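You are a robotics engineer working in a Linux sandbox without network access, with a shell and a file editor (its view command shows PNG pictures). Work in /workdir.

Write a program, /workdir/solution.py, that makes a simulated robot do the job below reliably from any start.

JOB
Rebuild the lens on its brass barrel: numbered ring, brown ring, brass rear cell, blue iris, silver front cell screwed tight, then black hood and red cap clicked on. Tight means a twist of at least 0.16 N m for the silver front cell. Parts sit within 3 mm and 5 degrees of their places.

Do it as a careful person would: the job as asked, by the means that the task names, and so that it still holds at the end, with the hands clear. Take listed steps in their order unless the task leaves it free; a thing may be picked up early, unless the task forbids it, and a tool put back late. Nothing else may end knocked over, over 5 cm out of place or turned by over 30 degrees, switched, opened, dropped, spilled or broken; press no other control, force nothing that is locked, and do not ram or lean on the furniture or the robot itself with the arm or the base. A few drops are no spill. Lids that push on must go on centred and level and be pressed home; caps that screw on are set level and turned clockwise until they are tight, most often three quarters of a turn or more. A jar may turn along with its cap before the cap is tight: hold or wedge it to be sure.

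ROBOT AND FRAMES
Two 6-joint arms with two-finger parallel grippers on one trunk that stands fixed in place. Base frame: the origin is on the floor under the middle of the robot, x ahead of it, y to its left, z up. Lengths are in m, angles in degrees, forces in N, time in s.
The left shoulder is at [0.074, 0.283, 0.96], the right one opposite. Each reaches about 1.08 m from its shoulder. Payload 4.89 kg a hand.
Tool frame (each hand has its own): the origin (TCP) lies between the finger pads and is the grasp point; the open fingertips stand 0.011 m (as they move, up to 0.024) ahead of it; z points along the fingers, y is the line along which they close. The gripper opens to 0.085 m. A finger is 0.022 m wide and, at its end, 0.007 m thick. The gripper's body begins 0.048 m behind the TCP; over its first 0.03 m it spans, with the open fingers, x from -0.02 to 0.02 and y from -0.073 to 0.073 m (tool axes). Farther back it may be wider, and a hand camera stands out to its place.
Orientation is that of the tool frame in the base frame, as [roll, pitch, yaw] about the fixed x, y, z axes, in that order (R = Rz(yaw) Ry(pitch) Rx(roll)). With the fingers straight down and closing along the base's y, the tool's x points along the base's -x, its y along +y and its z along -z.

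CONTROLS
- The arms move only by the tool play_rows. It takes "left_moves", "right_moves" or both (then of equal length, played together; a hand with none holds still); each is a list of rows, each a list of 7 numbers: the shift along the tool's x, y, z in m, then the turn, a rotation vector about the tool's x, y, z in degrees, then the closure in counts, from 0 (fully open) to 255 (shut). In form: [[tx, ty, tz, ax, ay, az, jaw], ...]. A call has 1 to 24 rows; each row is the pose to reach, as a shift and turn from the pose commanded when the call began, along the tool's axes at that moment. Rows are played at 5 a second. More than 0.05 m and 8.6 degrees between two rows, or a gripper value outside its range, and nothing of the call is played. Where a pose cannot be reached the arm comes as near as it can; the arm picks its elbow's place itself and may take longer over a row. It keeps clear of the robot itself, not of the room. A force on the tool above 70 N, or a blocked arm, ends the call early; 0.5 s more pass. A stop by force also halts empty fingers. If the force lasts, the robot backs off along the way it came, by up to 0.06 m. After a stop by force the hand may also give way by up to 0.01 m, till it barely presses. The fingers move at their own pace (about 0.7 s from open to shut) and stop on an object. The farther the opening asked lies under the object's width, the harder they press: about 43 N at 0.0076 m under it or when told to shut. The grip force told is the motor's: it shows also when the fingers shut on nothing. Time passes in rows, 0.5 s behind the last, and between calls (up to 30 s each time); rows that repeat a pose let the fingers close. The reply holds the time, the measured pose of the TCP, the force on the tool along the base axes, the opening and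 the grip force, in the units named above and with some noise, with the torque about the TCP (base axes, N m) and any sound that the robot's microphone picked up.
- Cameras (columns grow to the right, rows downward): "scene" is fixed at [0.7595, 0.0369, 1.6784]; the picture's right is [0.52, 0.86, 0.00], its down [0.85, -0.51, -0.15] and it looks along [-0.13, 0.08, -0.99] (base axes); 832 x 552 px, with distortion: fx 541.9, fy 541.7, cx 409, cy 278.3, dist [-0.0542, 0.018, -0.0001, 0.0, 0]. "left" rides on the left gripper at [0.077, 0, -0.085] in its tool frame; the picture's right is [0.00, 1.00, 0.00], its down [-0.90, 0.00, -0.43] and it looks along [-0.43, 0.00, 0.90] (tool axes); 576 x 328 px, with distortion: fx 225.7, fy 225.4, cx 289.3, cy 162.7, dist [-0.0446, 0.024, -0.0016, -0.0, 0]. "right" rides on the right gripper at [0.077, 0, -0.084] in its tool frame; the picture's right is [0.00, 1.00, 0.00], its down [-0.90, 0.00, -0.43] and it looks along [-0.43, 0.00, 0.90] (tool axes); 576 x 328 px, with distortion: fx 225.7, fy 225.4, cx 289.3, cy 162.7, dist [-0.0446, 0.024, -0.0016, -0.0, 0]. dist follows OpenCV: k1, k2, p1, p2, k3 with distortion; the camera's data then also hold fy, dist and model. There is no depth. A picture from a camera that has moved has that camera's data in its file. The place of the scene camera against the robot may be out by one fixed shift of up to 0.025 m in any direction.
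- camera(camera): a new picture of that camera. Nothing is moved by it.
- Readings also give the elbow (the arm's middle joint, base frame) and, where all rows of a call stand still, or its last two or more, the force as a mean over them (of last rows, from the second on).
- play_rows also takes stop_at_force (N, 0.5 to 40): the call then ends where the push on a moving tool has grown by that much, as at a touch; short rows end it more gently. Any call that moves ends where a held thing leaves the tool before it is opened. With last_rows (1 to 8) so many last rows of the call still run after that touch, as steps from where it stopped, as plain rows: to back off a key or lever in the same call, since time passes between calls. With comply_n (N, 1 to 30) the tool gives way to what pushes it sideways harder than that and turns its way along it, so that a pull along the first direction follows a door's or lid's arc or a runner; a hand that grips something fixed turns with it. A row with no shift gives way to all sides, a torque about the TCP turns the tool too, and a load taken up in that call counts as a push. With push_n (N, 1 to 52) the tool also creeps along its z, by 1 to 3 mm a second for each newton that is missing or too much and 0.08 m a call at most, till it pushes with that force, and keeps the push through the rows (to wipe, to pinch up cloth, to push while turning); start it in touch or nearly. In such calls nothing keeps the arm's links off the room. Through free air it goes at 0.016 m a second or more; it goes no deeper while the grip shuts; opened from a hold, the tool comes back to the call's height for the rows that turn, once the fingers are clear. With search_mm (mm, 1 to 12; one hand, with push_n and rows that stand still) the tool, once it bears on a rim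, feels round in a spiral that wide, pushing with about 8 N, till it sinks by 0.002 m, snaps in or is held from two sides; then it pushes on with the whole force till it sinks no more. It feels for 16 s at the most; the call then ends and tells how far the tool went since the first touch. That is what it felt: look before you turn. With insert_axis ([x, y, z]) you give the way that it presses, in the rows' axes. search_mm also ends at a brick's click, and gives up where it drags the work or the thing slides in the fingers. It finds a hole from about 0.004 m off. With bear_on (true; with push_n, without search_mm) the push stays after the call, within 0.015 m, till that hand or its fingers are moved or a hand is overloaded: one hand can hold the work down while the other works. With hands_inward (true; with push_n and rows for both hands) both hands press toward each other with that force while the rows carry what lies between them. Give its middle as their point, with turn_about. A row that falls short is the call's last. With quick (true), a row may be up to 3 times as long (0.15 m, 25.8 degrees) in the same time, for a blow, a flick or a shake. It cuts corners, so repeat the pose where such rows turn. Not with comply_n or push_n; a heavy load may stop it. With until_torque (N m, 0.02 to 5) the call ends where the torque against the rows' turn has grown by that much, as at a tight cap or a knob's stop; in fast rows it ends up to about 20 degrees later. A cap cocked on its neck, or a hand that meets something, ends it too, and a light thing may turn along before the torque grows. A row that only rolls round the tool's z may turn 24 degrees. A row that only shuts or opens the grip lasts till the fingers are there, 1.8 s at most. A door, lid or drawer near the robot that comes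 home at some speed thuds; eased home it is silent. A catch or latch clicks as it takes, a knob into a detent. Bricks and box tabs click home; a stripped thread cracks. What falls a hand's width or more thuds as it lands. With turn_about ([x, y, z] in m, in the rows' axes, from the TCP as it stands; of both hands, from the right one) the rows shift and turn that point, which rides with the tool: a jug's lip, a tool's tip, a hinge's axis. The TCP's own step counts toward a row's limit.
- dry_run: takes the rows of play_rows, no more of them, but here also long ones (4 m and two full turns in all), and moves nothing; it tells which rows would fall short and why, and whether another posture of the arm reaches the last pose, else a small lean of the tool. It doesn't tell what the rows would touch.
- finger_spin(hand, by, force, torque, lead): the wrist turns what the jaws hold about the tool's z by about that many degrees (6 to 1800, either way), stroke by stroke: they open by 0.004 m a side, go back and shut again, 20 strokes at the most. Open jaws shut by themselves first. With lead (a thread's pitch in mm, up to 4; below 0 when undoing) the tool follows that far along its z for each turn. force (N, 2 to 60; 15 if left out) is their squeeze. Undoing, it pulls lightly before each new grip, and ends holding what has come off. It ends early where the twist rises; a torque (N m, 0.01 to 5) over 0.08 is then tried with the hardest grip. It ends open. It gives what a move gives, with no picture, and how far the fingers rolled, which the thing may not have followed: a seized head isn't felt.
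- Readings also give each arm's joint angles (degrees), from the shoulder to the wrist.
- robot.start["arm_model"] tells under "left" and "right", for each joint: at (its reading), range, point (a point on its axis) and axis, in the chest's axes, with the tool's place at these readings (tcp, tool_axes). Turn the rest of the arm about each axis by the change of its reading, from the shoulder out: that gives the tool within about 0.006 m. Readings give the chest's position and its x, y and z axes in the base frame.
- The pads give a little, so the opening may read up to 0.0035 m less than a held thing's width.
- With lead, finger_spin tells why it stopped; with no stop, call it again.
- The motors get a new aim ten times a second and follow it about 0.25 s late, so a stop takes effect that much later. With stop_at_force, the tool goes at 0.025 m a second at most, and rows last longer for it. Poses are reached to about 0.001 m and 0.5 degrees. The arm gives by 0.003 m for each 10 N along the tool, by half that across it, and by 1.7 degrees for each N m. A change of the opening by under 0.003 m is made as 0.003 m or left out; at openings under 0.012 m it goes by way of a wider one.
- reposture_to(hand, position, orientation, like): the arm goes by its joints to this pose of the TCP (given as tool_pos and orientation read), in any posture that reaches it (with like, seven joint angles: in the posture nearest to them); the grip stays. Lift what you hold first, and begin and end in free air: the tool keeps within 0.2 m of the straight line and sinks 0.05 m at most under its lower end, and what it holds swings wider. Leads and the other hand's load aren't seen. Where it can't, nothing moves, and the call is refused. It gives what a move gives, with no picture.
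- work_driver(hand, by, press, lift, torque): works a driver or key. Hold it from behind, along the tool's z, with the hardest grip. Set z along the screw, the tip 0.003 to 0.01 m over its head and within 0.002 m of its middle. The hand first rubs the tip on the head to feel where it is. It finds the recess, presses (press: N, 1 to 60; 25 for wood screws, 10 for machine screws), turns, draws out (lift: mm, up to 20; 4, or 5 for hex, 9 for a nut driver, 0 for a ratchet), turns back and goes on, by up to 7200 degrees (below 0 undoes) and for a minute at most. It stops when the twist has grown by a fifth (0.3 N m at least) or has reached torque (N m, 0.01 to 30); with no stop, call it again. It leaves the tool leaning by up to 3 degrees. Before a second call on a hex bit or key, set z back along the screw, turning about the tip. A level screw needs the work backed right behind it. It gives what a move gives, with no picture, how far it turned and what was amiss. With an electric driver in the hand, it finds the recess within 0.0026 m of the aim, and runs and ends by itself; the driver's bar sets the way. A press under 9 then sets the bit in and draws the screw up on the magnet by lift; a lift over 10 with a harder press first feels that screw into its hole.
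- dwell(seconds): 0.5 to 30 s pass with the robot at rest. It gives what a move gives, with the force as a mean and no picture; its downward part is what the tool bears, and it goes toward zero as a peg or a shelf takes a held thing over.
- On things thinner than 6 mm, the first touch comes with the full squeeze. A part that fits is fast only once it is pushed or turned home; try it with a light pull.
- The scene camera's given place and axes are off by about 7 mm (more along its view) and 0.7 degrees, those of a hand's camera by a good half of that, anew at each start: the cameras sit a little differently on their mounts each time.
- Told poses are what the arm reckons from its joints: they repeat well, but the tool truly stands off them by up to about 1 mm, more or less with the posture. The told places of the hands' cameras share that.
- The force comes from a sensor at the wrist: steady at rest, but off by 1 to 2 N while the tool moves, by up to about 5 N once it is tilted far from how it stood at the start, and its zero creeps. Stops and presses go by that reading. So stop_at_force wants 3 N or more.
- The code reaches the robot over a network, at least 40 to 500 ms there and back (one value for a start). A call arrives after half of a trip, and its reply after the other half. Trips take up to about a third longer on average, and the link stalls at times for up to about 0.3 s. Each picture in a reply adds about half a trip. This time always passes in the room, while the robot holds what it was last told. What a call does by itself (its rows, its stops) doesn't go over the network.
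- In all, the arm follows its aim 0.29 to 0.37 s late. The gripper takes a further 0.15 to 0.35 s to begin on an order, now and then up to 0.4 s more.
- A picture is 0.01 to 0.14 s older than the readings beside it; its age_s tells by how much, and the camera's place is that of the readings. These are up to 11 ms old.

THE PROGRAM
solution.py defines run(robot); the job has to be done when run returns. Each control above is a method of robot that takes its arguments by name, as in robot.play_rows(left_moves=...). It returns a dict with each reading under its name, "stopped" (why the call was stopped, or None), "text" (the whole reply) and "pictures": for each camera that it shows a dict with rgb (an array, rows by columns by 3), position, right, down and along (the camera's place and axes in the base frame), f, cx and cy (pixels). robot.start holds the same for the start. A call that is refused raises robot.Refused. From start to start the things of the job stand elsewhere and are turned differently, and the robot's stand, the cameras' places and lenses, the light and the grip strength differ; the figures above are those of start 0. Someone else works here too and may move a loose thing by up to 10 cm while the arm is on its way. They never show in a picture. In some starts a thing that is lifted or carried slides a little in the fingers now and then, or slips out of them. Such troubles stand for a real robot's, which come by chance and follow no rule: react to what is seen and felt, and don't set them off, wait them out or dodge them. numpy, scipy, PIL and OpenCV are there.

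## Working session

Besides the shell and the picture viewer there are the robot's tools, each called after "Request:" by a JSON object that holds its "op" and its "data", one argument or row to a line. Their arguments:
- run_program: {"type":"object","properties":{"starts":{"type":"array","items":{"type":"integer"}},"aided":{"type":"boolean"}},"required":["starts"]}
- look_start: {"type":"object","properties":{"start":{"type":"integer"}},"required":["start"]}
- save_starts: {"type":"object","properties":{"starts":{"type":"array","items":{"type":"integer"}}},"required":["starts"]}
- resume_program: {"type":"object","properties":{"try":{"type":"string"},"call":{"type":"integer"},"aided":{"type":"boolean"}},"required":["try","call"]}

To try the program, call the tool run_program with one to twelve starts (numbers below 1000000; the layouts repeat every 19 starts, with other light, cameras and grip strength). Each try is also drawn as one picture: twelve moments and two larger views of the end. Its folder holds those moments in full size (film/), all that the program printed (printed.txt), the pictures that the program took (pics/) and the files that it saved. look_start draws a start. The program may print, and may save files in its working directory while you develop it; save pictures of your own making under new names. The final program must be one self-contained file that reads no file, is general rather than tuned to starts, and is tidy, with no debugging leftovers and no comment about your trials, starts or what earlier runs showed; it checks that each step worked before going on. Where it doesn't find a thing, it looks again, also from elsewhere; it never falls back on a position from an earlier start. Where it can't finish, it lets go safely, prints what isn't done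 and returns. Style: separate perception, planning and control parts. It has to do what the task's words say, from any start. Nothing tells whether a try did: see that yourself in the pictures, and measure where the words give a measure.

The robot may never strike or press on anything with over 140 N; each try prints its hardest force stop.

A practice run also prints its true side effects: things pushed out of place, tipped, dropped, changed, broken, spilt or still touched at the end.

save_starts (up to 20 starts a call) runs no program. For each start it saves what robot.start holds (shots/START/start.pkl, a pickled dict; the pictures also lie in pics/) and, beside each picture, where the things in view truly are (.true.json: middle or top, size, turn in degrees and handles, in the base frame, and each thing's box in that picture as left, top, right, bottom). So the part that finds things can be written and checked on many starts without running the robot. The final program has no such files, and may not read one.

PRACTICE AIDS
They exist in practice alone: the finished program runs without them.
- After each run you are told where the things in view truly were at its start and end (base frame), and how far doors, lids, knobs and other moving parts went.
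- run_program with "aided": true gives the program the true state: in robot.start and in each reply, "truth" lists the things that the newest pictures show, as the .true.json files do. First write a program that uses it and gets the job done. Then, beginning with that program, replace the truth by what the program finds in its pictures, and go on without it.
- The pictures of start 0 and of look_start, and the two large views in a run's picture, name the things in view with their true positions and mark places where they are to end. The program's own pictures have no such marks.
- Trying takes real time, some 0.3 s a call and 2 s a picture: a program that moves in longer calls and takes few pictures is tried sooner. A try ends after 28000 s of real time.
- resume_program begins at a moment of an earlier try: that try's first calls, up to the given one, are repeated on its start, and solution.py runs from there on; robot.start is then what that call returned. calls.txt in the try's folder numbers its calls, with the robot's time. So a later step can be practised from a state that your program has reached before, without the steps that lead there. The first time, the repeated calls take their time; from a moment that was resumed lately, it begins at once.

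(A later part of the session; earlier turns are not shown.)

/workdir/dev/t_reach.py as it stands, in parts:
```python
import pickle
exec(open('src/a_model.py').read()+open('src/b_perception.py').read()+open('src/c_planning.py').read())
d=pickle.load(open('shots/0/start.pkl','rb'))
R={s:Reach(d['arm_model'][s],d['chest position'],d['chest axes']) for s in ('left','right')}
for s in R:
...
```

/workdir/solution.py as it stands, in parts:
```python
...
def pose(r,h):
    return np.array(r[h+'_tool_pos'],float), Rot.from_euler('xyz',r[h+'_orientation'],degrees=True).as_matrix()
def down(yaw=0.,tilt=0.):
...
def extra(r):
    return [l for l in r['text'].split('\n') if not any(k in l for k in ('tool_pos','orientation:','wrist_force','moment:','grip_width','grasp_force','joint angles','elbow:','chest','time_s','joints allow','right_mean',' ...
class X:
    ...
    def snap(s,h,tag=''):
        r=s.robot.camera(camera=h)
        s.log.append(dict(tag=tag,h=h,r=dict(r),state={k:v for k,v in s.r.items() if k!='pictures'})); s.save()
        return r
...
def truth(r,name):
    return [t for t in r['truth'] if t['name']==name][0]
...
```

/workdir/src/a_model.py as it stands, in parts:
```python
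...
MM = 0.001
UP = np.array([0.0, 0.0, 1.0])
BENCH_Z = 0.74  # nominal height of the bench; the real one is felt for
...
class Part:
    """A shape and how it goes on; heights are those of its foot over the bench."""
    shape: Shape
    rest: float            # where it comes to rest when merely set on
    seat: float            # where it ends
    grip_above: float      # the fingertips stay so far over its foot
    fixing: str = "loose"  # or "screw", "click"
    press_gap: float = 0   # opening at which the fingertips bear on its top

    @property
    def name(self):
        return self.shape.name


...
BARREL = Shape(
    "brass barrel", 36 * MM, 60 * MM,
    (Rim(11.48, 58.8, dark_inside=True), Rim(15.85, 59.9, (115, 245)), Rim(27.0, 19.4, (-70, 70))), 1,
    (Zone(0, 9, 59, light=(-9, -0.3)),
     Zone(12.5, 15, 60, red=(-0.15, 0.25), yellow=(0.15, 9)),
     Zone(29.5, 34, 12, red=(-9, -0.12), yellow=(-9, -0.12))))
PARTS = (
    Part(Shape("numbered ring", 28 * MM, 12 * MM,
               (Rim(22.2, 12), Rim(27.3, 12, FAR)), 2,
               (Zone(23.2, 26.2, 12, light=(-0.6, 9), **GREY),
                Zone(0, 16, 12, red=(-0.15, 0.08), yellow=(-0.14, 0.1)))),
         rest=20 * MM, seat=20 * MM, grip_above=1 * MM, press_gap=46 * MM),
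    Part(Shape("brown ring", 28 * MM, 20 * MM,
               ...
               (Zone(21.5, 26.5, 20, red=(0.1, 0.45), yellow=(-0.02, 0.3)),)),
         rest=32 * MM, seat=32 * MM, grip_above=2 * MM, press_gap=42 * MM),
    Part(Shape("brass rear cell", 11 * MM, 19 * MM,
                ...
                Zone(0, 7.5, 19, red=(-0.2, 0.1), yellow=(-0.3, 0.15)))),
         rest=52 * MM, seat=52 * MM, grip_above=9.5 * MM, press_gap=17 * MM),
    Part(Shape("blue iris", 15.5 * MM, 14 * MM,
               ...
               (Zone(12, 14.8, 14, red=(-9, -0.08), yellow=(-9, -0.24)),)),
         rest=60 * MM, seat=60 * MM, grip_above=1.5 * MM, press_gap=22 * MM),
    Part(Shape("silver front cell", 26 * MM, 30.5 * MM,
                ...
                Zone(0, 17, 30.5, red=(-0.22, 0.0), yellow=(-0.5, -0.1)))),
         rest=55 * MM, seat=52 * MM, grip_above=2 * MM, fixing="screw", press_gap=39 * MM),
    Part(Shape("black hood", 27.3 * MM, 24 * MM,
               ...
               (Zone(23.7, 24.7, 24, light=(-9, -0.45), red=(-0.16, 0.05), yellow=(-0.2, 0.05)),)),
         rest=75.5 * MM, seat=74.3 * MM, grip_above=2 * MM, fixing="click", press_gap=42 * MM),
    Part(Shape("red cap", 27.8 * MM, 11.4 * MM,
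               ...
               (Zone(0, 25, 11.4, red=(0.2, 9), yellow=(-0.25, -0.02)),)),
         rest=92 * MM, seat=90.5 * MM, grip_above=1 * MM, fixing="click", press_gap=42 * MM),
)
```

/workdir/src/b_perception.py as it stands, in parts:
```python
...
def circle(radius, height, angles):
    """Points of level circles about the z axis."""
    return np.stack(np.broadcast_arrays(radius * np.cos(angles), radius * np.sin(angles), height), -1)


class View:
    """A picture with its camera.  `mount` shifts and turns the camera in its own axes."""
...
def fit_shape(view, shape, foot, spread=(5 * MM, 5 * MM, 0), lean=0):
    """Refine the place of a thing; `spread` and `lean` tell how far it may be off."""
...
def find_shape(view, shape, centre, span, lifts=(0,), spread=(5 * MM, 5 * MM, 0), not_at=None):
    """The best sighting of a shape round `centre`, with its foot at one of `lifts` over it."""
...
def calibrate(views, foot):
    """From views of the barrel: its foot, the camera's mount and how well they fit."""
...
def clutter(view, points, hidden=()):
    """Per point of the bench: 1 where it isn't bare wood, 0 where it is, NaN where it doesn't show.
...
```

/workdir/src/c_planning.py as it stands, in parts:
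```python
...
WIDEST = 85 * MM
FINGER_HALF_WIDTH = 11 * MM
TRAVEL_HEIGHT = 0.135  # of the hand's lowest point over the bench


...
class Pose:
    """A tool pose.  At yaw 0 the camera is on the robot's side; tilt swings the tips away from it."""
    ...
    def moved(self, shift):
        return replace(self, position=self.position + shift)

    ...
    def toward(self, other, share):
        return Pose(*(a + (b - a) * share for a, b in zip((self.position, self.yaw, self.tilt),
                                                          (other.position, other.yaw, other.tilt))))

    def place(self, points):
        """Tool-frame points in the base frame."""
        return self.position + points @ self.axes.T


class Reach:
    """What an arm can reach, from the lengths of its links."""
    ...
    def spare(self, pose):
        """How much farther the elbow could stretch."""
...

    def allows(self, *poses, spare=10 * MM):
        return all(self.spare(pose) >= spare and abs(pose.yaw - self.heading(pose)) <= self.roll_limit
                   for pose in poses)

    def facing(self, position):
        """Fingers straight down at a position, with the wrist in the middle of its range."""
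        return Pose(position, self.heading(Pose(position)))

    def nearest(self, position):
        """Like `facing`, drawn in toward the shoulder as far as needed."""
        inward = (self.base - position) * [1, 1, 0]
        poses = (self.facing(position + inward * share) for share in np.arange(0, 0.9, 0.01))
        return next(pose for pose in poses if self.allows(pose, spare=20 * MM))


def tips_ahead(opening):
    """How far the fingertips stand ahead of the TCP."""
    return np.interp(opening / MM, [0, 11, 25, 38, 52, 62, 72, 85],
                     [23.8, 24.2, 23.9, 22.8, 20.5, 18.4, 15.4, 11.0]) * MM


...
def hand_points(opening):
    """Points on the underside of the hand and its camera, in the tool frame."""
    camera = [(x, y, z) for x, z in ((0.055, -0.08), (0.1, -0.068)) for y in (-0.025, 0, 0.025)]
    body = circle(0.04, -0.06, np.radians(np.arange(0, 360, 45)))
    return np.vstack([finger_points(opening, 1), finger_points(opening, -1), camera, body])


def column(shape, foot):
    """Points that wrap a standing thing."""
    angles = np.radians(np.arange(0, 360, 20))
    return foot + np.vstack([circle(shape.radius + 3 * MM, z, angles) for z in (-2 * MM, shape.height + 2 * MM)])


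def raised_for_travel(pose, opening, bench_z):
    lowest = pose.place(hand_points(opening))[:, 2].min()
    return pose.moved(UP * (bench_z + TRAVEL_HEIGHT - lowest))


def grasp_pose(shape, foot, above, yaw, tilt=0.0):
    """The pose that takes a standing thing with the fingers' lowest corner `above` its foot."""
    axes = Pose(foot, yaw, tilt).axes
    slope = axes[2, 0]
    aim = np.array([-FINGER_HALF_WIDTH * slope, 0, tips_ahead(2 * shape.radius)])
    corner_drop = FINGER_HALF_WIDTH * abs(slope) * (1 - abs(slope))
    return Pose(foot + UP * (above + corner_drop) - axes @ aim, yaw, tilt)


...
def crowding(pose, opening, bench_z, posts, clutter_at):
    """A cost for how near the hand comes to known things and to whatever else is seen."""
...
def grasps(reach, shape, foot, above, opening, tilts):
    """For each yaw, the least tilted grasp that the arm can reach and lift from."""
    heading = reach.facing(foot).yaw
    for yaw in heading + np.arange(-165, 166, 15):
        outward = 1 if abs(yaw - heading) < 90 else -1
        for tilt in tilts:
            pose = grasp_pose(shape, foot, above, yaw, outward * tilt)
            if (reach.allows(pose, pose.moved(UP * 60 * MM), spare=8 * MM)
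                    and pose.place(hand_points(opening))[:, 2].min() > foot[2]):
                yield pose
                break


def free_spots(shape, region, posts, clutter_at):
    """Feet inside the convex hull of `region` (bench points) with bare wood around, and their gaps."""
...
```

```bash
cd /workdir && python3 - <<'E'
s=open('src/a_model.py').read()
s=s.replace('''    rest: float            # where it comes to rest when merely set on
''','''    entry: float           # where it meets the barrel or the parts on it
    rest: float            # where it comes to rest when merely set on
''')
for name,e in (('rest=20 * MM',32),('rest=32 * MM',52),('rest=52 * MM',60),('rest=60 * MM',71),('rest=55 * MM',74),('rest=75.5 * MM',82.5),('rest=92 * MM',98.3)):
    s=s.replace('         '+name,f'         entry={e} * MM, '+name)
open('src/a_model.py','w').write(s)

s=open('src/c_planning.py').read()
old=s[s.index("    def nearest(self"):s.index("def tips_ahead")]
new='''    def drawn_in(self, pose):
        """The pose, moved toward the shoulder as far as is needed to reach it."""
        inward = (self.base - pose.position) * [1, 1, 0]
        poses = (pose.moved(inward * share) for share in np.arange(0, 0.6, 0.001))
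        return next((near for near in poses if self.spare(near) >= 4 * MM), pose)


'''
s=s.replace(old,new)
old=s[s.index("def raised_for_travel"):s.index("def grasp_pose")]
new='''def raised(pose, opening, floor):
    """The pose at the height where the hand's lowest point is at `floor`."""
    return pose.moved(UP * (floor - pose.place(hand_points(opening))[:, 2].min()))


'''
s=s.replace(old,new)
s=s.replace("TRAVEL_HEIGHT = 0.135  # of the hand's lowest point over the bench\n","")
s=s.replace("reach.allows(pose, pose.moved(UP * 60 * MM), spare=8 * MM)","reach.allows(pose, pose.moved(UP * 40 * MM))")
s=s.replace("def allows(self, *poses, spare=10 * MM)","def allows(self, *poses, spare=8 * MM)")
open('src/c_planning.py','w').write(s)
E
cat > src/d_control.py <<'E'
# ---------------------------------------------------------------------------
# Control: one arm
# ---------------------------------------------------------------------------

class Trouble(Exception):
    """A step did not work out."""


class Arm:
    """An arm with its gripper and camera."""

    GIVE = 0.3 * MM  # along the tool, for each newton

    def __init__(self, robot, side):
        start = robot.start
        self.robot, self.side, self.reply = robot, side, start
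        self.reach = Reach(start["arm_model"][side], start["chest position"], start["chest axes"])
        self.jaw = 0
        self.mount = np.zeros(6)
        self.barrel = None  # the barrel's foot as this arm measures it

    def read(self, name):
        return np.array(self.reply[f"{self.side}_{name}"], float)

    @property
    def opening(self):
        return float(self.read("grip_width"))

    @property
    def axes(self):
        return Rotation.from_euler("xyz", self.read("orientation"), degrees=True).as_matrix()

    @property
    def pose(self):
        axes = self.axes
        pose = Pose(self.read("tool_pos"), np.degrees(np.arctan2(-axes[0, 1], axes[1, 1])),
                    -np.degrees(np.arcsin(axes[2, 0])))
        heading = self.reach.heading(pose)
        return replace(pose, yaw=heading + (pose.yaw - heading + 180) % 360 - 180)

    def look(self):
        return View(self.robot.camera(camera=self.side)["pictures"][self.side], self.mount)

    def play(self, rows, **options):
        """Play shifts and turns; gives why the call was stopped, or None."""
        moves = [[*map(float, row), self.jaw] for row in rows]
        self.reply = self.robot.play_rows(**{f"{self.side}_moves": moves}, **options)
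        return self.reply["stopped"]

    def stay(self, rows=2, **options):
        return self.play(np.zeros((rows, 6)), **options)

    def move(self, target, step=25 * MM, turn=7, **options):
        """Go straight to a pose in rows of at most `step` and `turn`; gives why it stopped, or None."""
        start = self.pose
        count = int(max(np.linalg.norm(target.position - start.position) / step,
                        (abs(target.yaw - start.yaw) + abs(target.tilt - start.tilt)) / turn)) + 1
        poses = [self.reach.drawn_in(start.toward(target, k / count)) for k in range(1, count + 1)]
        poses.append(poses[-1])
        for first in range(0, len(poses), 24):
            position, axes = self.read("tool_pos"), self.axes
            rows = [[*(pose.position - position) @ axes,
                     *Rotation.from_matrix(axes.T @ pose.axes).as_rotvec(degrees=True)]
                    for pose in poses[first:first + 24]]
            if self.play(rows, **options):
                return self.reply["stopped"]
        return None

    def go(self, target, **options):
        """A move that is meant to meet nothing."""
        stopped = self.move(target, **options)
        if stopped:
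            raise Trouble(f"the {self.side} arm was stopped: {stopped}")

    def approach(self, target):
        self.go(target, step=4 * MM, stop_at_force=6)

    def settle(self, target):
        """Come down on a pose in small steps, which takes up the play in the joints."""
        for height in (4.5, 3, 1.5, 0):
            self.approach(target.moved(UP * height * MM))

    def touches(self, target, force=4):
        """Creep toward a pose; tells whether something was met on the way."""
        return bool(self.move(target, step=1 * MM, stop_at_force=force))

    def rise(self, floor):
        above = raised(self.pose, self.opening, floor)
        if above.position[2] > self.pose.position[2] + 2 * MM:
            self.go(above)

    def travel(self, target, floor):
        """Go over a pose, with the hand's lowest point no lower than `floor`."""
        self.rise(floor)
        self.go(raised(target, self.opening, floor))

    def open_to(self, opening):
        self.jaw = int(np.clip(round((85.6 * MM - opening) / (0.336 * MM)), 0, 255))
        self.stay()

    def holds(self, shape):
        return self.jaw == 255 and abs(self.opening - 2 * shape.radius) < 4 * MM

    def tips_height(self):
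        return self.pose.position[2] - tips_ahead(self.opening)

    def over_barrel(self, height):
        """The pose on the barrel's axis with the fingertips at a height over its foot."""
        return self.reach.facing(self.barrel + UP * (height + tips_ahead(self.opening)))

    def push(self, force):
        """Press down with a force and ease off again; tells whether it snapped."""
        self.stay(8, push_n=force)
        snapped = "snap" in str(self.reply.get("heard"))
        self.go(self.pose.moved(UP * (force * self.GIVE + 3 * MM)), step=4 * MM)
        return snapped


# ---------------------------------------------------------------------------
# Control: the job
# ---------------------------------------------------------------------------

BENCH_MIDDLE = np.array([0.75, 0.0, BENCH_Z])
GRIP_MARGIN = 13 * MM
TRIES = 8


class Job:
    """The state of the work and its steps."""

    def __init__(self, robot):
        self.robot = robot
        self.arms = [Arm(robot, "left"), Arm(robot, "right")]
        self.arm = None                 # the one at work; the other is parked
        self.barrel = BENCH_MIDDLE
        self.stack = BARREL.height      # height of the barrel with what is on it
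        self.scene_error = np.zeros(3)
        self.places = {}                # where the loose parts were last seen
        self.bumps = []                 # where a finger met something unseen
        self.done = []

    @property
    def floor(self):
        """The height above which the hand may travel."""
        return self.barrel[2] + self.stack + 30 * MM

    # -- getting ready ------------------------------------------------------

    def park(self, arm):
        arm.rise(self.floor + 30 * MM)
        arm.go(arm.reach.facing(arm.reach.base + [0.45, 0, 0.12]), step=35 * MM)

    def use(self, arm):
        """Put an arm to work."""
        if self.arm not in (None, arm):
            self.park(self.arm)
        self.arm = arm
        if arm.barrel is None:
            self.gauge(arm)
        return arm

    def scene_view(self):
        if self.arm:
            self.park(self.arm)
        view = View(self.robot.camera(camera="scene")["pictures"]["scene"])
        view.position = view.position - self.scene_error
        return view

    def survey(self):
        """Find the barrel and, roughly, the parts."""
        for arm in self.arms:
            self.park(arm)
        view = self.scene_view()
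        seen = find_shape(view, BARREL, BENCH_MIDDLE, 0.5)
        if not seen:
            raise Trouble("the barrel was not found")
        self.barrel = seen.foot
        arm = self.use(max(self.arms, key=lambda arm: arm.reach.spare(arm.reach.facing(self.barrel))))
        self.scene_error = (seen.foot - arm.barrel) * [1, 1, 0]
        view.position = view.position - self.scene_error
        for part in PARTS:
            seen = find_shape(view, part.shape, self.barrel, 0.45, not_at=self.barrel)
            if seen:
                self.places[part] = seen.foot

    def reaches_barrel(self, arm):
        return arm.reach.allows(arm.reach.facing(self.barrel + UP * 0.15), spare=12 * MM)

    def gauge(self, arm):
        """Measure the barrel's place and the camera's mount against each other."""
        arm.open_to(WIDEST)
        arm.travel(arm.reach.facing(self.barrel), self.floor + 30 * MM)
        seen = find_shape(arm.look(), BARREL, self.barrel, 80 * MM, spread=(5 * MM,) * 3)
        if not seen:
            raise Trouble("the hand camera does not show the barrel")
        foot = np.array([*seen.foot[:2], self.barrel[2]])
        foot, arm.mount = self.circle_barrel(arm, foot)
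        arm.barrel = foot
        if self.reaches_barrel(arm):
            arm.barrel = foot + UP * (self.feel_top(arm, 22 * MM, BARREL.height, 15 * MM) - BARREL.height)
            arm.barrel, arm.mount, _ = calibrate(self.views, arm.barrel)
            self.barrel = arm.barrel

    def circle_barrel(self, arm, foot):
        self.views = []
        for height, side, turn in ((90, 50, 100), (15, 0, 100), (15, 0, 0), (90, 0, 0), (90, -50, -100), (15, 0, -100)):
            pose = arm.reach.facing(foot + UP * (self.stack + height * MM + tips_ahead(WIDEST)))
            pose = replace(pose, yaw=pose.yaw + turn)
            arm.go(pose.moved(pose.axes[:, 1] * side * MM))
            self.views.append(arm.look())
        foot, mount, match = calibrate(self.views, foot)
        if match < 0.5:
            raise Trouble("the barrel could not be measured")
        return foot, mount

    def feel_top(self, arm, gap, height, leeway=8 * MM):
        """Set the fingertips on the stack near a height; gives where they bear."""
        arm.rise(arm.barrel[2] + max(height, self.stack) + leeway)
        arm.open_to(gap)
        arm.go(arm.over_barrel(max(height, self.stack) + leeway))
        arm.approach(arm.over_barrel(height + leeway))
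        if not arm.touches(arm.over_barrel(height - leeway)):
            raise Trouble("the fingertips met nothing")
        return arm.tips_height() - arm.barrel[2]

    # -- finding and taking a part ------------------------------------------

    def posts(self, part):
        """What stands in the way of taking a part, as rows of x, y, radius and top."""
        x, y, z = self.barrel
        others = [(*foot[:2], other.shape.radius, foot[2] + other.shape.height)
                  for other, foot in self.places.items() if other is not part]
        return np.array([(x, y, 28 * MM, z + self.stack), (x, y, 38 * MM, z + 12 * MM), *others, *self.bumps])

    def clutter_in(self, view, part, foot):
        if view is None:
            return lambda points: np.zeros(len(points))
        hidden = [column(part.shape, foot)]
        return lambda points: clutter(view, points, hidden)

    def plan_grasp(self, part, foot, view=None):
        """The best arm and grasp: upright by an arm that can fit the part, else any."""
        opening = 2 * part.shape.radius + GRIP_MARGIN
        posts, clutter_at = self.posts(part), self.clutter_in(view, part, foot)

        def cost(option):
            arm, pose = option
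            return (crowding(pose, opening, self.barrel[2], posts, clutter_at) + 0.05 * abs(pose.tilt)
                    + 0.002 * abs(pose.yaw - arm.reach.heading(pose)) + (arm is not self.arm))

        for arms, tilts in ((filter(self.reaches_barrel, self.arms), (0,)), (self.arms, range(0, 51, 5))):
            options = [(arm, pose) for arm in arms
                       for pose in grasps(arm.reach, part.shape, foot, part.grip_above, opening, tilts)]
            if options:
                return min(options, key=cost)
        raise Trouble("it is out of reach")

    def hints(self, part):
        """Places worth a look, the likeliest first."""
        if part in self.places:
            yield self.places[part]
        seen = find_shape(self.scene_view(), part.shape, self.barrel, 0.45, not_at=self.barrel)
        if seen:
            yield seen.foot
        yield from self.barrel + circle(0.15, 0.0, np.radians(np.arange(0, 360, 60)))

    def look_at(self, part, hint, extra):
        arm, grasp = self.plan_grasp(part, hint)
        self.use(arm).open_to(WIDEST)
        arm.travel(grasp, self.floor + extra)
        view = arm.look()
        return find_shape(view, part.shape, np.array([*hint[:2], arm.barrel[2]]), 0.14, not_at=self.barrel), view

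    def locate(self, part):
        """The part's foot and a close view of it."""
        for hint in self.hints(part):
            for extra in (0.02, 0.15):
                seen, view = self.look_at(part, hint, extra)
                if seen and np.linalg.norm(seen.foot - hint) > 30 * MM:
                    seen, view = self.look_at(part, seen.foot, 0.02)
                if seen:
                    self.places[part] = seen.foot
                    return seen.foot, view
        raise Trouble("it was not found")

    def pick(self, part, arm, grasp):
        """Grip the part where it stands; gives its foot in the tool frame."""
        shape, foot = part.shape, self.places[part]
        self.use(arm).open_to(2 * shape.radius + GRIP_MARGIN)
        arm.travel(grasp, self.floor)
        arm.approach(grasp.moved(UP * 35 * MM))
        seen = find_shape(arm.look(), shape, foot, 10 * MM)
        if not seen:
            raise Trouble("it is no longer where it was seen")
        self.places[part] = seen.foot
        grasp = grasp.moved(seen.foot - foot)
        arm.approach(grasp.moved(UP * 33 * MM))
        arm.settle(grasp)
        hold = (seen.foot - arm.pose.position) @ arm.axes * [1, 0, 1]
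        arm.open_to(0)
        if not arm.holds(shape):
            raise Trouble("the fingers did not close on it")
        return hold

    # -- fitting a part -----------------------------------------------------

    def check_hold(self, arm, part, hold):
        """See how the part sits in the fingers; gives its foot in the tool frame."""
        if not arm.holds(part.shape):
            raise Trouble("it slipped out of the fingers")
        foot = arm.pose.position + arm.axes @ hold
        seen = find_held(arm.look(), part.shape, foot)
        if not seen:
            return hold
        if np.linalg.norm(seen.foot - foot) > 1.5 * MM:
            return (seen.foot - arm.pose.position) @ arm.axes * [1, 0, 1]
        return hold

    def fetch(self, part, arm, hold, spot):
        """Carry the held part to a spot on the bench and let go."""
        pose = replace(arm.pose, position=spot - arm.pose.axes @ hold)
        arm.travel(pose, self.floor)
        arm.approach(pose.moved(UP * 12 * MM))
        arm.touches(pose.moved(UP * -3 * MM))
        arm.open_to(2 * part.shape.radius + GRIP_MARGIN)
        self.places[part] = spot
        arm.rise(self.floor)

    def plan_spot(self, part, view):
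        """A free spot from which an arm can take the part upright and fit it."""
        region = np.array([self.barrel, *self.places.values(), *self.vacated])
        spots = [(gap, spot) for spot, gap in free_spots(part.shape, region, self.posts(part),
                                                          self.clutter_in(view, part, self.places[part]))
                 if any(self.reaches_barrel(arm) and arm.reach.allows(arm.reach.facing(spot + UP * 70 * MM), spare=20 * MM)
                        for arm in self.arms)]
        if not spots:
            raise Trouble("there is no free spot for it")
        return max(spots, key=lambda option: min(option[0], 45 * MM) - 0.1 * np.linalg.norm(option[1] - self.places[part]))[1]

    def set_on(self, part, arm, hold):
        """Carry the held part over the barrel, lower it as far as it goes and let go."""
        arm.travel(arm.reach.facing(arm.barrel), self.floor)
        hold = self.check_hold(arm, part, hold)
        upright = arm.reach.facing(arm.barrel)

        def with_foot_at(height):
            return upright.moved(UP * height - upright.axes @ hold)

        arm.approach(with_foot_at(self.stack + 6 * MM))
        arm.settle(with_foot_at(part.entry + 2 * MM))
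        arm.touches(with_foot_at(part.rest - 4 * MM))
        if arm.pose.position[2] > with_foot_at(part.rest + 2.5 * MM).position[2]:
            arm.stay(4, push_n=8, search_mm=3)
            arm.go(arm.pose.moved(UP * 2 * MM))
        arm.open_to(2 * part.shape.radius + GRIP_MARGIN)

    def gap_to_seat(self, arm, part):
        """How far over its seat the part's top is felt."""
        top = part.seat + part.shape.height
        return self.feel_top(arm, part.press_gap, top) - top

    def screw(self, arm, part):
        """Turn the part clockwise, stroke by stroke, until it is tight."""
        width = 2 * part.shape.radius
        for _ in range(9):
            arm.open_to(width + GRIP_MARGIN)
            pose = arm.reach.facing(arm.barrel + UP * (part.rest + 4 * MM + tips_ahead(width)))
            arm.go(replace(pose, yaw=pose.yaw + 150, position=pose.position + UP * 4.5 * MM))
            arm.settle(replace(pose, yaw=pose.yaw + 150))
            arm.open_to(width - 4 * MM)
            for _ in range(3):
                if arm.play([[0, 0, 0, 0, 0, 5 * k] for k in range(1, 20)], push_n=4, until_torque=0.12):
                    for _ in range(8):
                        arm.play([[0, 0, 0, 0, 0, 1.5]])
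                    arm.open_to(width + GRIP_MARGIN)
                    return
        raise Trouble("it did not come tight")

    def click(self, arm, part):
        """Press on the part's top, harder and harder, until it is home."""
        for force in (20, 32, 42, 52):
            self.gap_to_seat(arm, part)
            if arm.push(force):
                return

    def fit(self, part):
        """One attempt at a part; tells whether it is on."""
        foot, view = self.locate(part)
        arm, grasp = self.plan_grasp(part, foot, view)
        if grasp.tilt or not self.reaches_barrel(arm):
            spot = self.plan_spot(part, view)
            self.fetch(part, arm, self.pick(part, arm, grasp), spot)
            return False
        self.set_on(part, arm, self.pick(part, arm, grasp))
        self.vacated.append(self.places.pop(part))
        if part.fixing == "screw":
            self.screw(arm, part)
        if part.fixing == "click":
            self.click(arm, part)
        gap = self.gap_to_seat(arm, part)
        if abs(gap) > 1.5 * MM:
            raise Trouble(f"it stands {gap / MM:.1f} mm over its seat")
        self.stack = max(self.stack, part.seat + part.shape.height)
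        return True

    def run(self):
        self.vacated = []
        self.survey()
        for arm in self.arms:
            if self.reaches_barrel(arm) or True:
                self.use(arm)
        for part in PARTS:
            for _ in range(3):
                try:
                    if self.fit(part):
                        self.done.append(part)
                        break
                except Trouble as trouble:
                    print(f"{part.name}: {trouble}")
                    if "slipped" in str(trouble) or "stopped" in str(trouble) or "longer" in str(trouble):
                        self.arm.open_to(WIDEST)
                        self.arm.rise(self.floor)
                    else:
                        return
            else:
                return


def run(robot):
    job = Job(robot)
    job.run()
    job.park(job.arm)
    print("done:", [part.name for part in job.done])
E
cat >> src/b_perception.py <<'E'
def find_held(view, shape, foot):
    """A sighting of a thing in the fingers, which may have slid from `foot`."""
    seen = find_shape(view, shape, foot, 10 * MM, lifts=np.arange(-10, 5, 2) * MM, spread=(3 * MM,) * 3)
    return seen and fit_shape(view, shape, seen.foot, (3 * MM,) * 3, lean=5)


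E
cat > dev/wrap.py <<'E'


# ======================= DEV WRAPPER =======================
import pickle as _pk, time as _tm, traceback as _tb
_LOG = dict(calls=[], pics=[], fits=[])
_NAMES = dict(zip([p.name for p in PARTS], ['numbered aperture ring','brown focus ring','brass rear cell','blue iris','silver front cell','short black hood','red slip cap']))
class _Proxy:
    def __init__(s, robot):
        s.r = robot; s.start = robot.start; s.Refused = robot.Refused; s.n = 0; s.last = robot.start; s.truth = {}; s.told = {}
    def __getattr__(s, name):
        def call(**kw):
            r = getattr(s.r, name)(**kw); s.n += 1
            for t in r.get('truth') or []:
                if t['name'] in _NAMES.values():
                    s.truth[t['name']] = t
            if name == 'camera':
                p = dict(r['pictures'][kw['camera']]); p['rgb'] = cv2.imencode('.png', p['rgb'])[1]
                _LOG['pics'].append(dict(n=s.n, cam=kw['camera'], pic=p, truth=r.get('truth'), state={k: v for k, v in s.last.items() if k not in ('pictures', 'text', 'truth')}))
                print(f'   #{s.n} camera {kw["camera"]} pic {len(_LOG["pics"])-1}')
            else:
                s.last = r
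                h = 'left' if 'left_moves' in kw or kw.get('hand') == 'left' else 'right'
                o = {k: v for k, v in kw.items() if 'moves' not in k}
                m = kw.get(h + '_moves', [[0] * 7])
                ex = [l for l in r['text'].split('\n') if not any(k in l for k in ('tool_pos','orientation:','wrist_force','moment:','grip_width','grasp_force','joint angles','elbow:','chest','time_s','joints allow','right_mean','left_mean','stopped in'))]
                print(f'   #{s.n} t{r["time_s"]:.0f} {h[0]} {len(m)}x{np.round(np.array(m[-1][:3])*1e3,1).tolist()}{np.round(m[-1][3:]).astype(int).tolist()} {o or ""} ->', np.round(np.array(r[h+'_tool_pos'])*1e3,1).tolist(), r[h+'_orientation'], 'F', r[h+'_wrist_force'], 'M', r[h+'_moment'], 'w', round(r[h+'_grip_width']*1e3,1), r[h+'_grasp_force'], (r['stopped'] or '')[:150], ex or '')
            return r
        return call
def _fmt(v):
    if isinstance(v, np.ndarray): return str(np.round(v * 1e3, 2).tolist())
    if isinstance(v, Sighting): return f'S({_fmt(v.foot)} lean {v.lean:.1f} m {v.match:.2f})'
    if isinstance(v, Pose): return f'P({_fmt(v.position)} y{v.yaw:.0f} t{v.tilt:.0f})'
    if isinstance(v, (Shape, Part)): return v.name
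    if isinstance(v, Arm): return v.side
    if isinstance(v, (View, Job)): return type(v).__name__
    if isinstance(v, (tuple, list)): return '(' + ','.join(map(_fmt, v)) + ')'
    if isinstance(v, float): return f'{v:.4g}'
    return str(v)
def _spy(f, name, before=False):
    def g(*a, **k):
        if before: print(f' > {name}', _fmt(a[1:]))
        t0 = _tm.process_time(); r = f(*a, **k)
        tr = ''
        sh = [x for x in a if isinstance(x, Shape)]
        if sh and _NAMES.get(sh[0].name) in _P.truth:
            t = _P.truth[_NAMES[sh[0].name]]; tr = f'  TRUTH {t["centre"]} z {t["foot_top_z"]} tilt {t["tilt"]}'
        if not before: _LOG['fits'].append(dict(name=name, pic=len(_LOG['pics']) - 1, shape=sh and sh[0].name, args=[x for x in a if isinstance(x, np.ndarray)], mount=getattr(a[0], '_mount', None), res=getattr(r, '__dict__', None)))
        if not before or r is not None: print(f' < {name}', '' if before else _fmt(a[1:3]), '=', _fmt(r), f'({_tm.process_time()-t0:.1f}s)', tr)
        return r
    return g
for _n in ('find_shape', 'find_held', 'calibrate', 'find_fallen'):
    if _n in globals(): globals()[_n] = _spy(globals()[_n], _n)
for _n, _f in list(vars(Job).items()):
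    if callable(_f) and _n not in ('__init__', 'posts', 'clutter_in', 'reaches_barrel', 'hints', 'use', 'run', 'park') and not _n.startswith('_'):
        setattr(Job, _n, _spy(_f, _n, True))
_remount = View.remount
def _rm(self, mount): self._mount = np.array(mount); _remount(self, mount)
View.remount = _rm
_run = run
def run(robot):
    global _P
    _P = _Proxy(robot)
    try:
        _run(_P)
    except Exception:
        print(_tb.format_exc())
    finally:
        _pk.dump(_LOG, open('log.pkl', 'wb'))
E
cat > build.sh <<'E'
#!/bin/bash
# build.sh [dev]
cd /workdir
python3 - "$@" <<'P'
import sys
s="\n\n\n".join(open(f'src/{n}.py').read().strip('\n') for n in ('a_model','b_perception','c_planning','d_control'))+"\n"
if sys.argv[1:]: s+=open('dev/wrap.py').read()+"".join(open(f).read() for f in sys.argv[2:])
open('solution.py','w').write(s); compile(s,'solution.py','exec'); print(len(s.split('\n')),'lines')
P
E
chmod +x build.sh; ./build.sh dev
```

```text
1015 lines
```

Request:
{"op": "run_program", "data": {
  "starts": [0],
  "aided": true
}}

```text
start 0: the program ran to its end; ended at 723 s after 383 calls; force stops 0; side effects: none; picture: runs/010_start0/film.png
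truly, at the start (base frame, m): numbered aperture ring middle [0.711, 0.03, 0.746], turned -18.0 degrees; brown focus ring middle [0.872, 0.069, 0.75], turned -27.0 degrees; brass rear cell middle [0.898, -0.02, 0.749], turned -135.0 degrees; blue iris middle [0.546, 0.147, 0.747], turned -65.0 degrees; silver front cell middle [0.643, 0.249, 0.755], turned -147.0 degrees; short black hood middle [0.802, -0.058, 0.752], turned -38.0 degrees; red slip cap middle [0.745, 0.222, 0.746], turned -57.0 degrees; drying dish middle [0.799, 0.333, 0.761], turned -45.0 degrees; silica gel jar lid middle [0.926, 0.474, 0.84], turned -30.0 degrees; silica gel jar middle [0.926, 0.474, 0.792], turned -30.0 degrees
truly, at the end (base frame, m): numbered aperture ring middle [0.785, 0.114, 0.766], turned -92.0 degrees; brown focus ring middle [0.785, 0.113, 0.782], turned 0.0 degrees; silver front cell middle [0.785, 0.113, 0.807], turned -116.0 degrees; short black hood middle [0.785, 0.114, 0.828], turned -25.0 degrees; red slip cap middle [0.745, 0.222, 0.746], turned -57.0 degrees; drying dish middle [0.799, 0.333, 0.761], turned -45.0 degrees
truly, parts that move: lens cleaner pump head slides from 0 (shut) to 5 (open) mm: -0 at the start, -0 to -0 on the way, -0 at the end; grey filter case lid turns from 0 (shut) to 125 (open) degrees: -0 at the start, -0 to -0 on the way, -0 at the end; bench scale tare button slides from 0 (shut) to 2 (open) mm: -0 at the start, -0 to -0 on the way, -0 at the end
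k hood,[710.51, -15.59, 740.14],0.15)
 > plan_grasp (black hood,[710.51, -15.59, 740.14])
 < plan_grasp  = (left,P([710.51, -15.59, 762.1] y-24 t0)) (0.0s) 
   #372 t706 l 2x[0.0, 0.0, 0.0][0, 0, 0, 2]  -> [711.5, -15.5, 884.0] [179.9, 0.3, 156.4] F [-0.2, -0.8, -0.2] M [0.11, -0.02, 0.0] w 84.8 0.1  
   #373 t708 l 7x[-0.7, 0.2, -129.8][0, 0, 0, 2]  -> [711.7, -15.5, 1013.8] [179.9, 0.3, 156.4] F [0.5, -1.0, -0.5] M [0.13, 0.06, 0.0] w 84.8 0.0  
   #374 t710 l 2x[1.1, -0.6, 0.1][0, 0, 0, 2]  -> [710.9, -15.1, 1013.9] [-179.6, -0.3, 155.9] F [0.6, -1.4, -0.4] M [0.19, 0.07, 0.0] w 84.8 0.0  
   #375 camera left pic 50
 < find_shape (black hood,[710.51, -15.59, 740.14]) = None (0.0s)   TRUTH [0.785, 0.114, 0.828] z [0.816, 0.84] tilt 0
 < look_at  = (None,View) (0.1s) 
 > look_at (black hood,[860.51, -15.59, 740.14],0.02)
 > plan_grasp (black hood,[860.51, -15.59, 740.14])
 < plan_grasp  = (left,P([860.51, -15.59, 762.1] y-20 t0)) (0.0s) 
   #376 t711 l 2x[0.0, 0.0, 0.0][0, 0, 0, 2]  -> [710.9, -15.1, 1013.9] [-179.6, -0.3, 155.9] F [0.2, -1.2, -0.5] M [0.16, 0.0, 0.0] w 84.8 0.2  
   #377 t714 l 9x[-131.1, 62.0, 129.1][0, 0, -4, 2]  -> [854.8, -12.3, 883.9] [179.9, -0.1, 159.9] F [0.1, -1.0, 0.0] M [0.14, 0.0, 0.01] w 84.8 0.0  
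   #378 camera left pic 51
 < find_shape (black hood,[860.51, -15.59, 740.14]) = None (0.0s)   TRUTH [0.785, 0.114, 0.828] z [0.816, 0.84] tilt 0
 < look_at  = (None,View) (0.1s) 
 > look_at (black hood,[860.51, -15.59, 740.14],0.15)
 > plan_grasp (black hood,[860.51, -15.59, 740.14])
 < plan_grasp  = (left,P([860.51, -15.59, 762.1] y-20 t0)) (0.0s) 
   #379 t715 l 2x[0.0, 0.0, 0.0][0, 0, 0, 2]  -> [854.7, -12.4, 883.9] [179.9, -0.1, 159.9] F [0.1, -1.2, -0.2] M [0.16, 0.0, 0.02] w 84.8 0.0  
   #380 t717 l 7x[37.8, 5.8, -129.8][0, 0, 0, 2]  -> [821.4, 5.2, 1013.7] [179.9, -0.1, 159.9] F [0.6, -1.2, -0.6] M [0.16, 0.07, 0.0] w 84.8 0.1  
   #381 t719 l 3x[0.3, 0.5, -0.0][0, 0, 0, 2]  -> [822.1, 5.7, 1013.6] [179.9, -0.1, 159.9] F [0.7, -1.4, -0.5] M [0.21, 0.09, -0.01] w 84.8 0.2  
   #382 camera left pic 52
 < find_shape (black hood,[860.51, -15.59, 740.14]) = None (0.0s)   TRUTH [0.785, 0.114, 0.828] z [0.816, 0.84] tilt 0
 < look_at  = (None,View) (0.1s) 
black hood: it was not found
   #383 t723 l 16x[435.8, 281.9, -65.1][0, 0, -37, 2]  -> [508.6, 419.9, 1077.4] [-179.7, 0.0, -162.7] F [0.8, -1.3, 0.3] M [0.16, 0.09, -0.01] w 84.8 0.1  
done: ['numbered ring', 'brown ring', 'brass rear cell', 'blue iris', 'silver front cell']
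```

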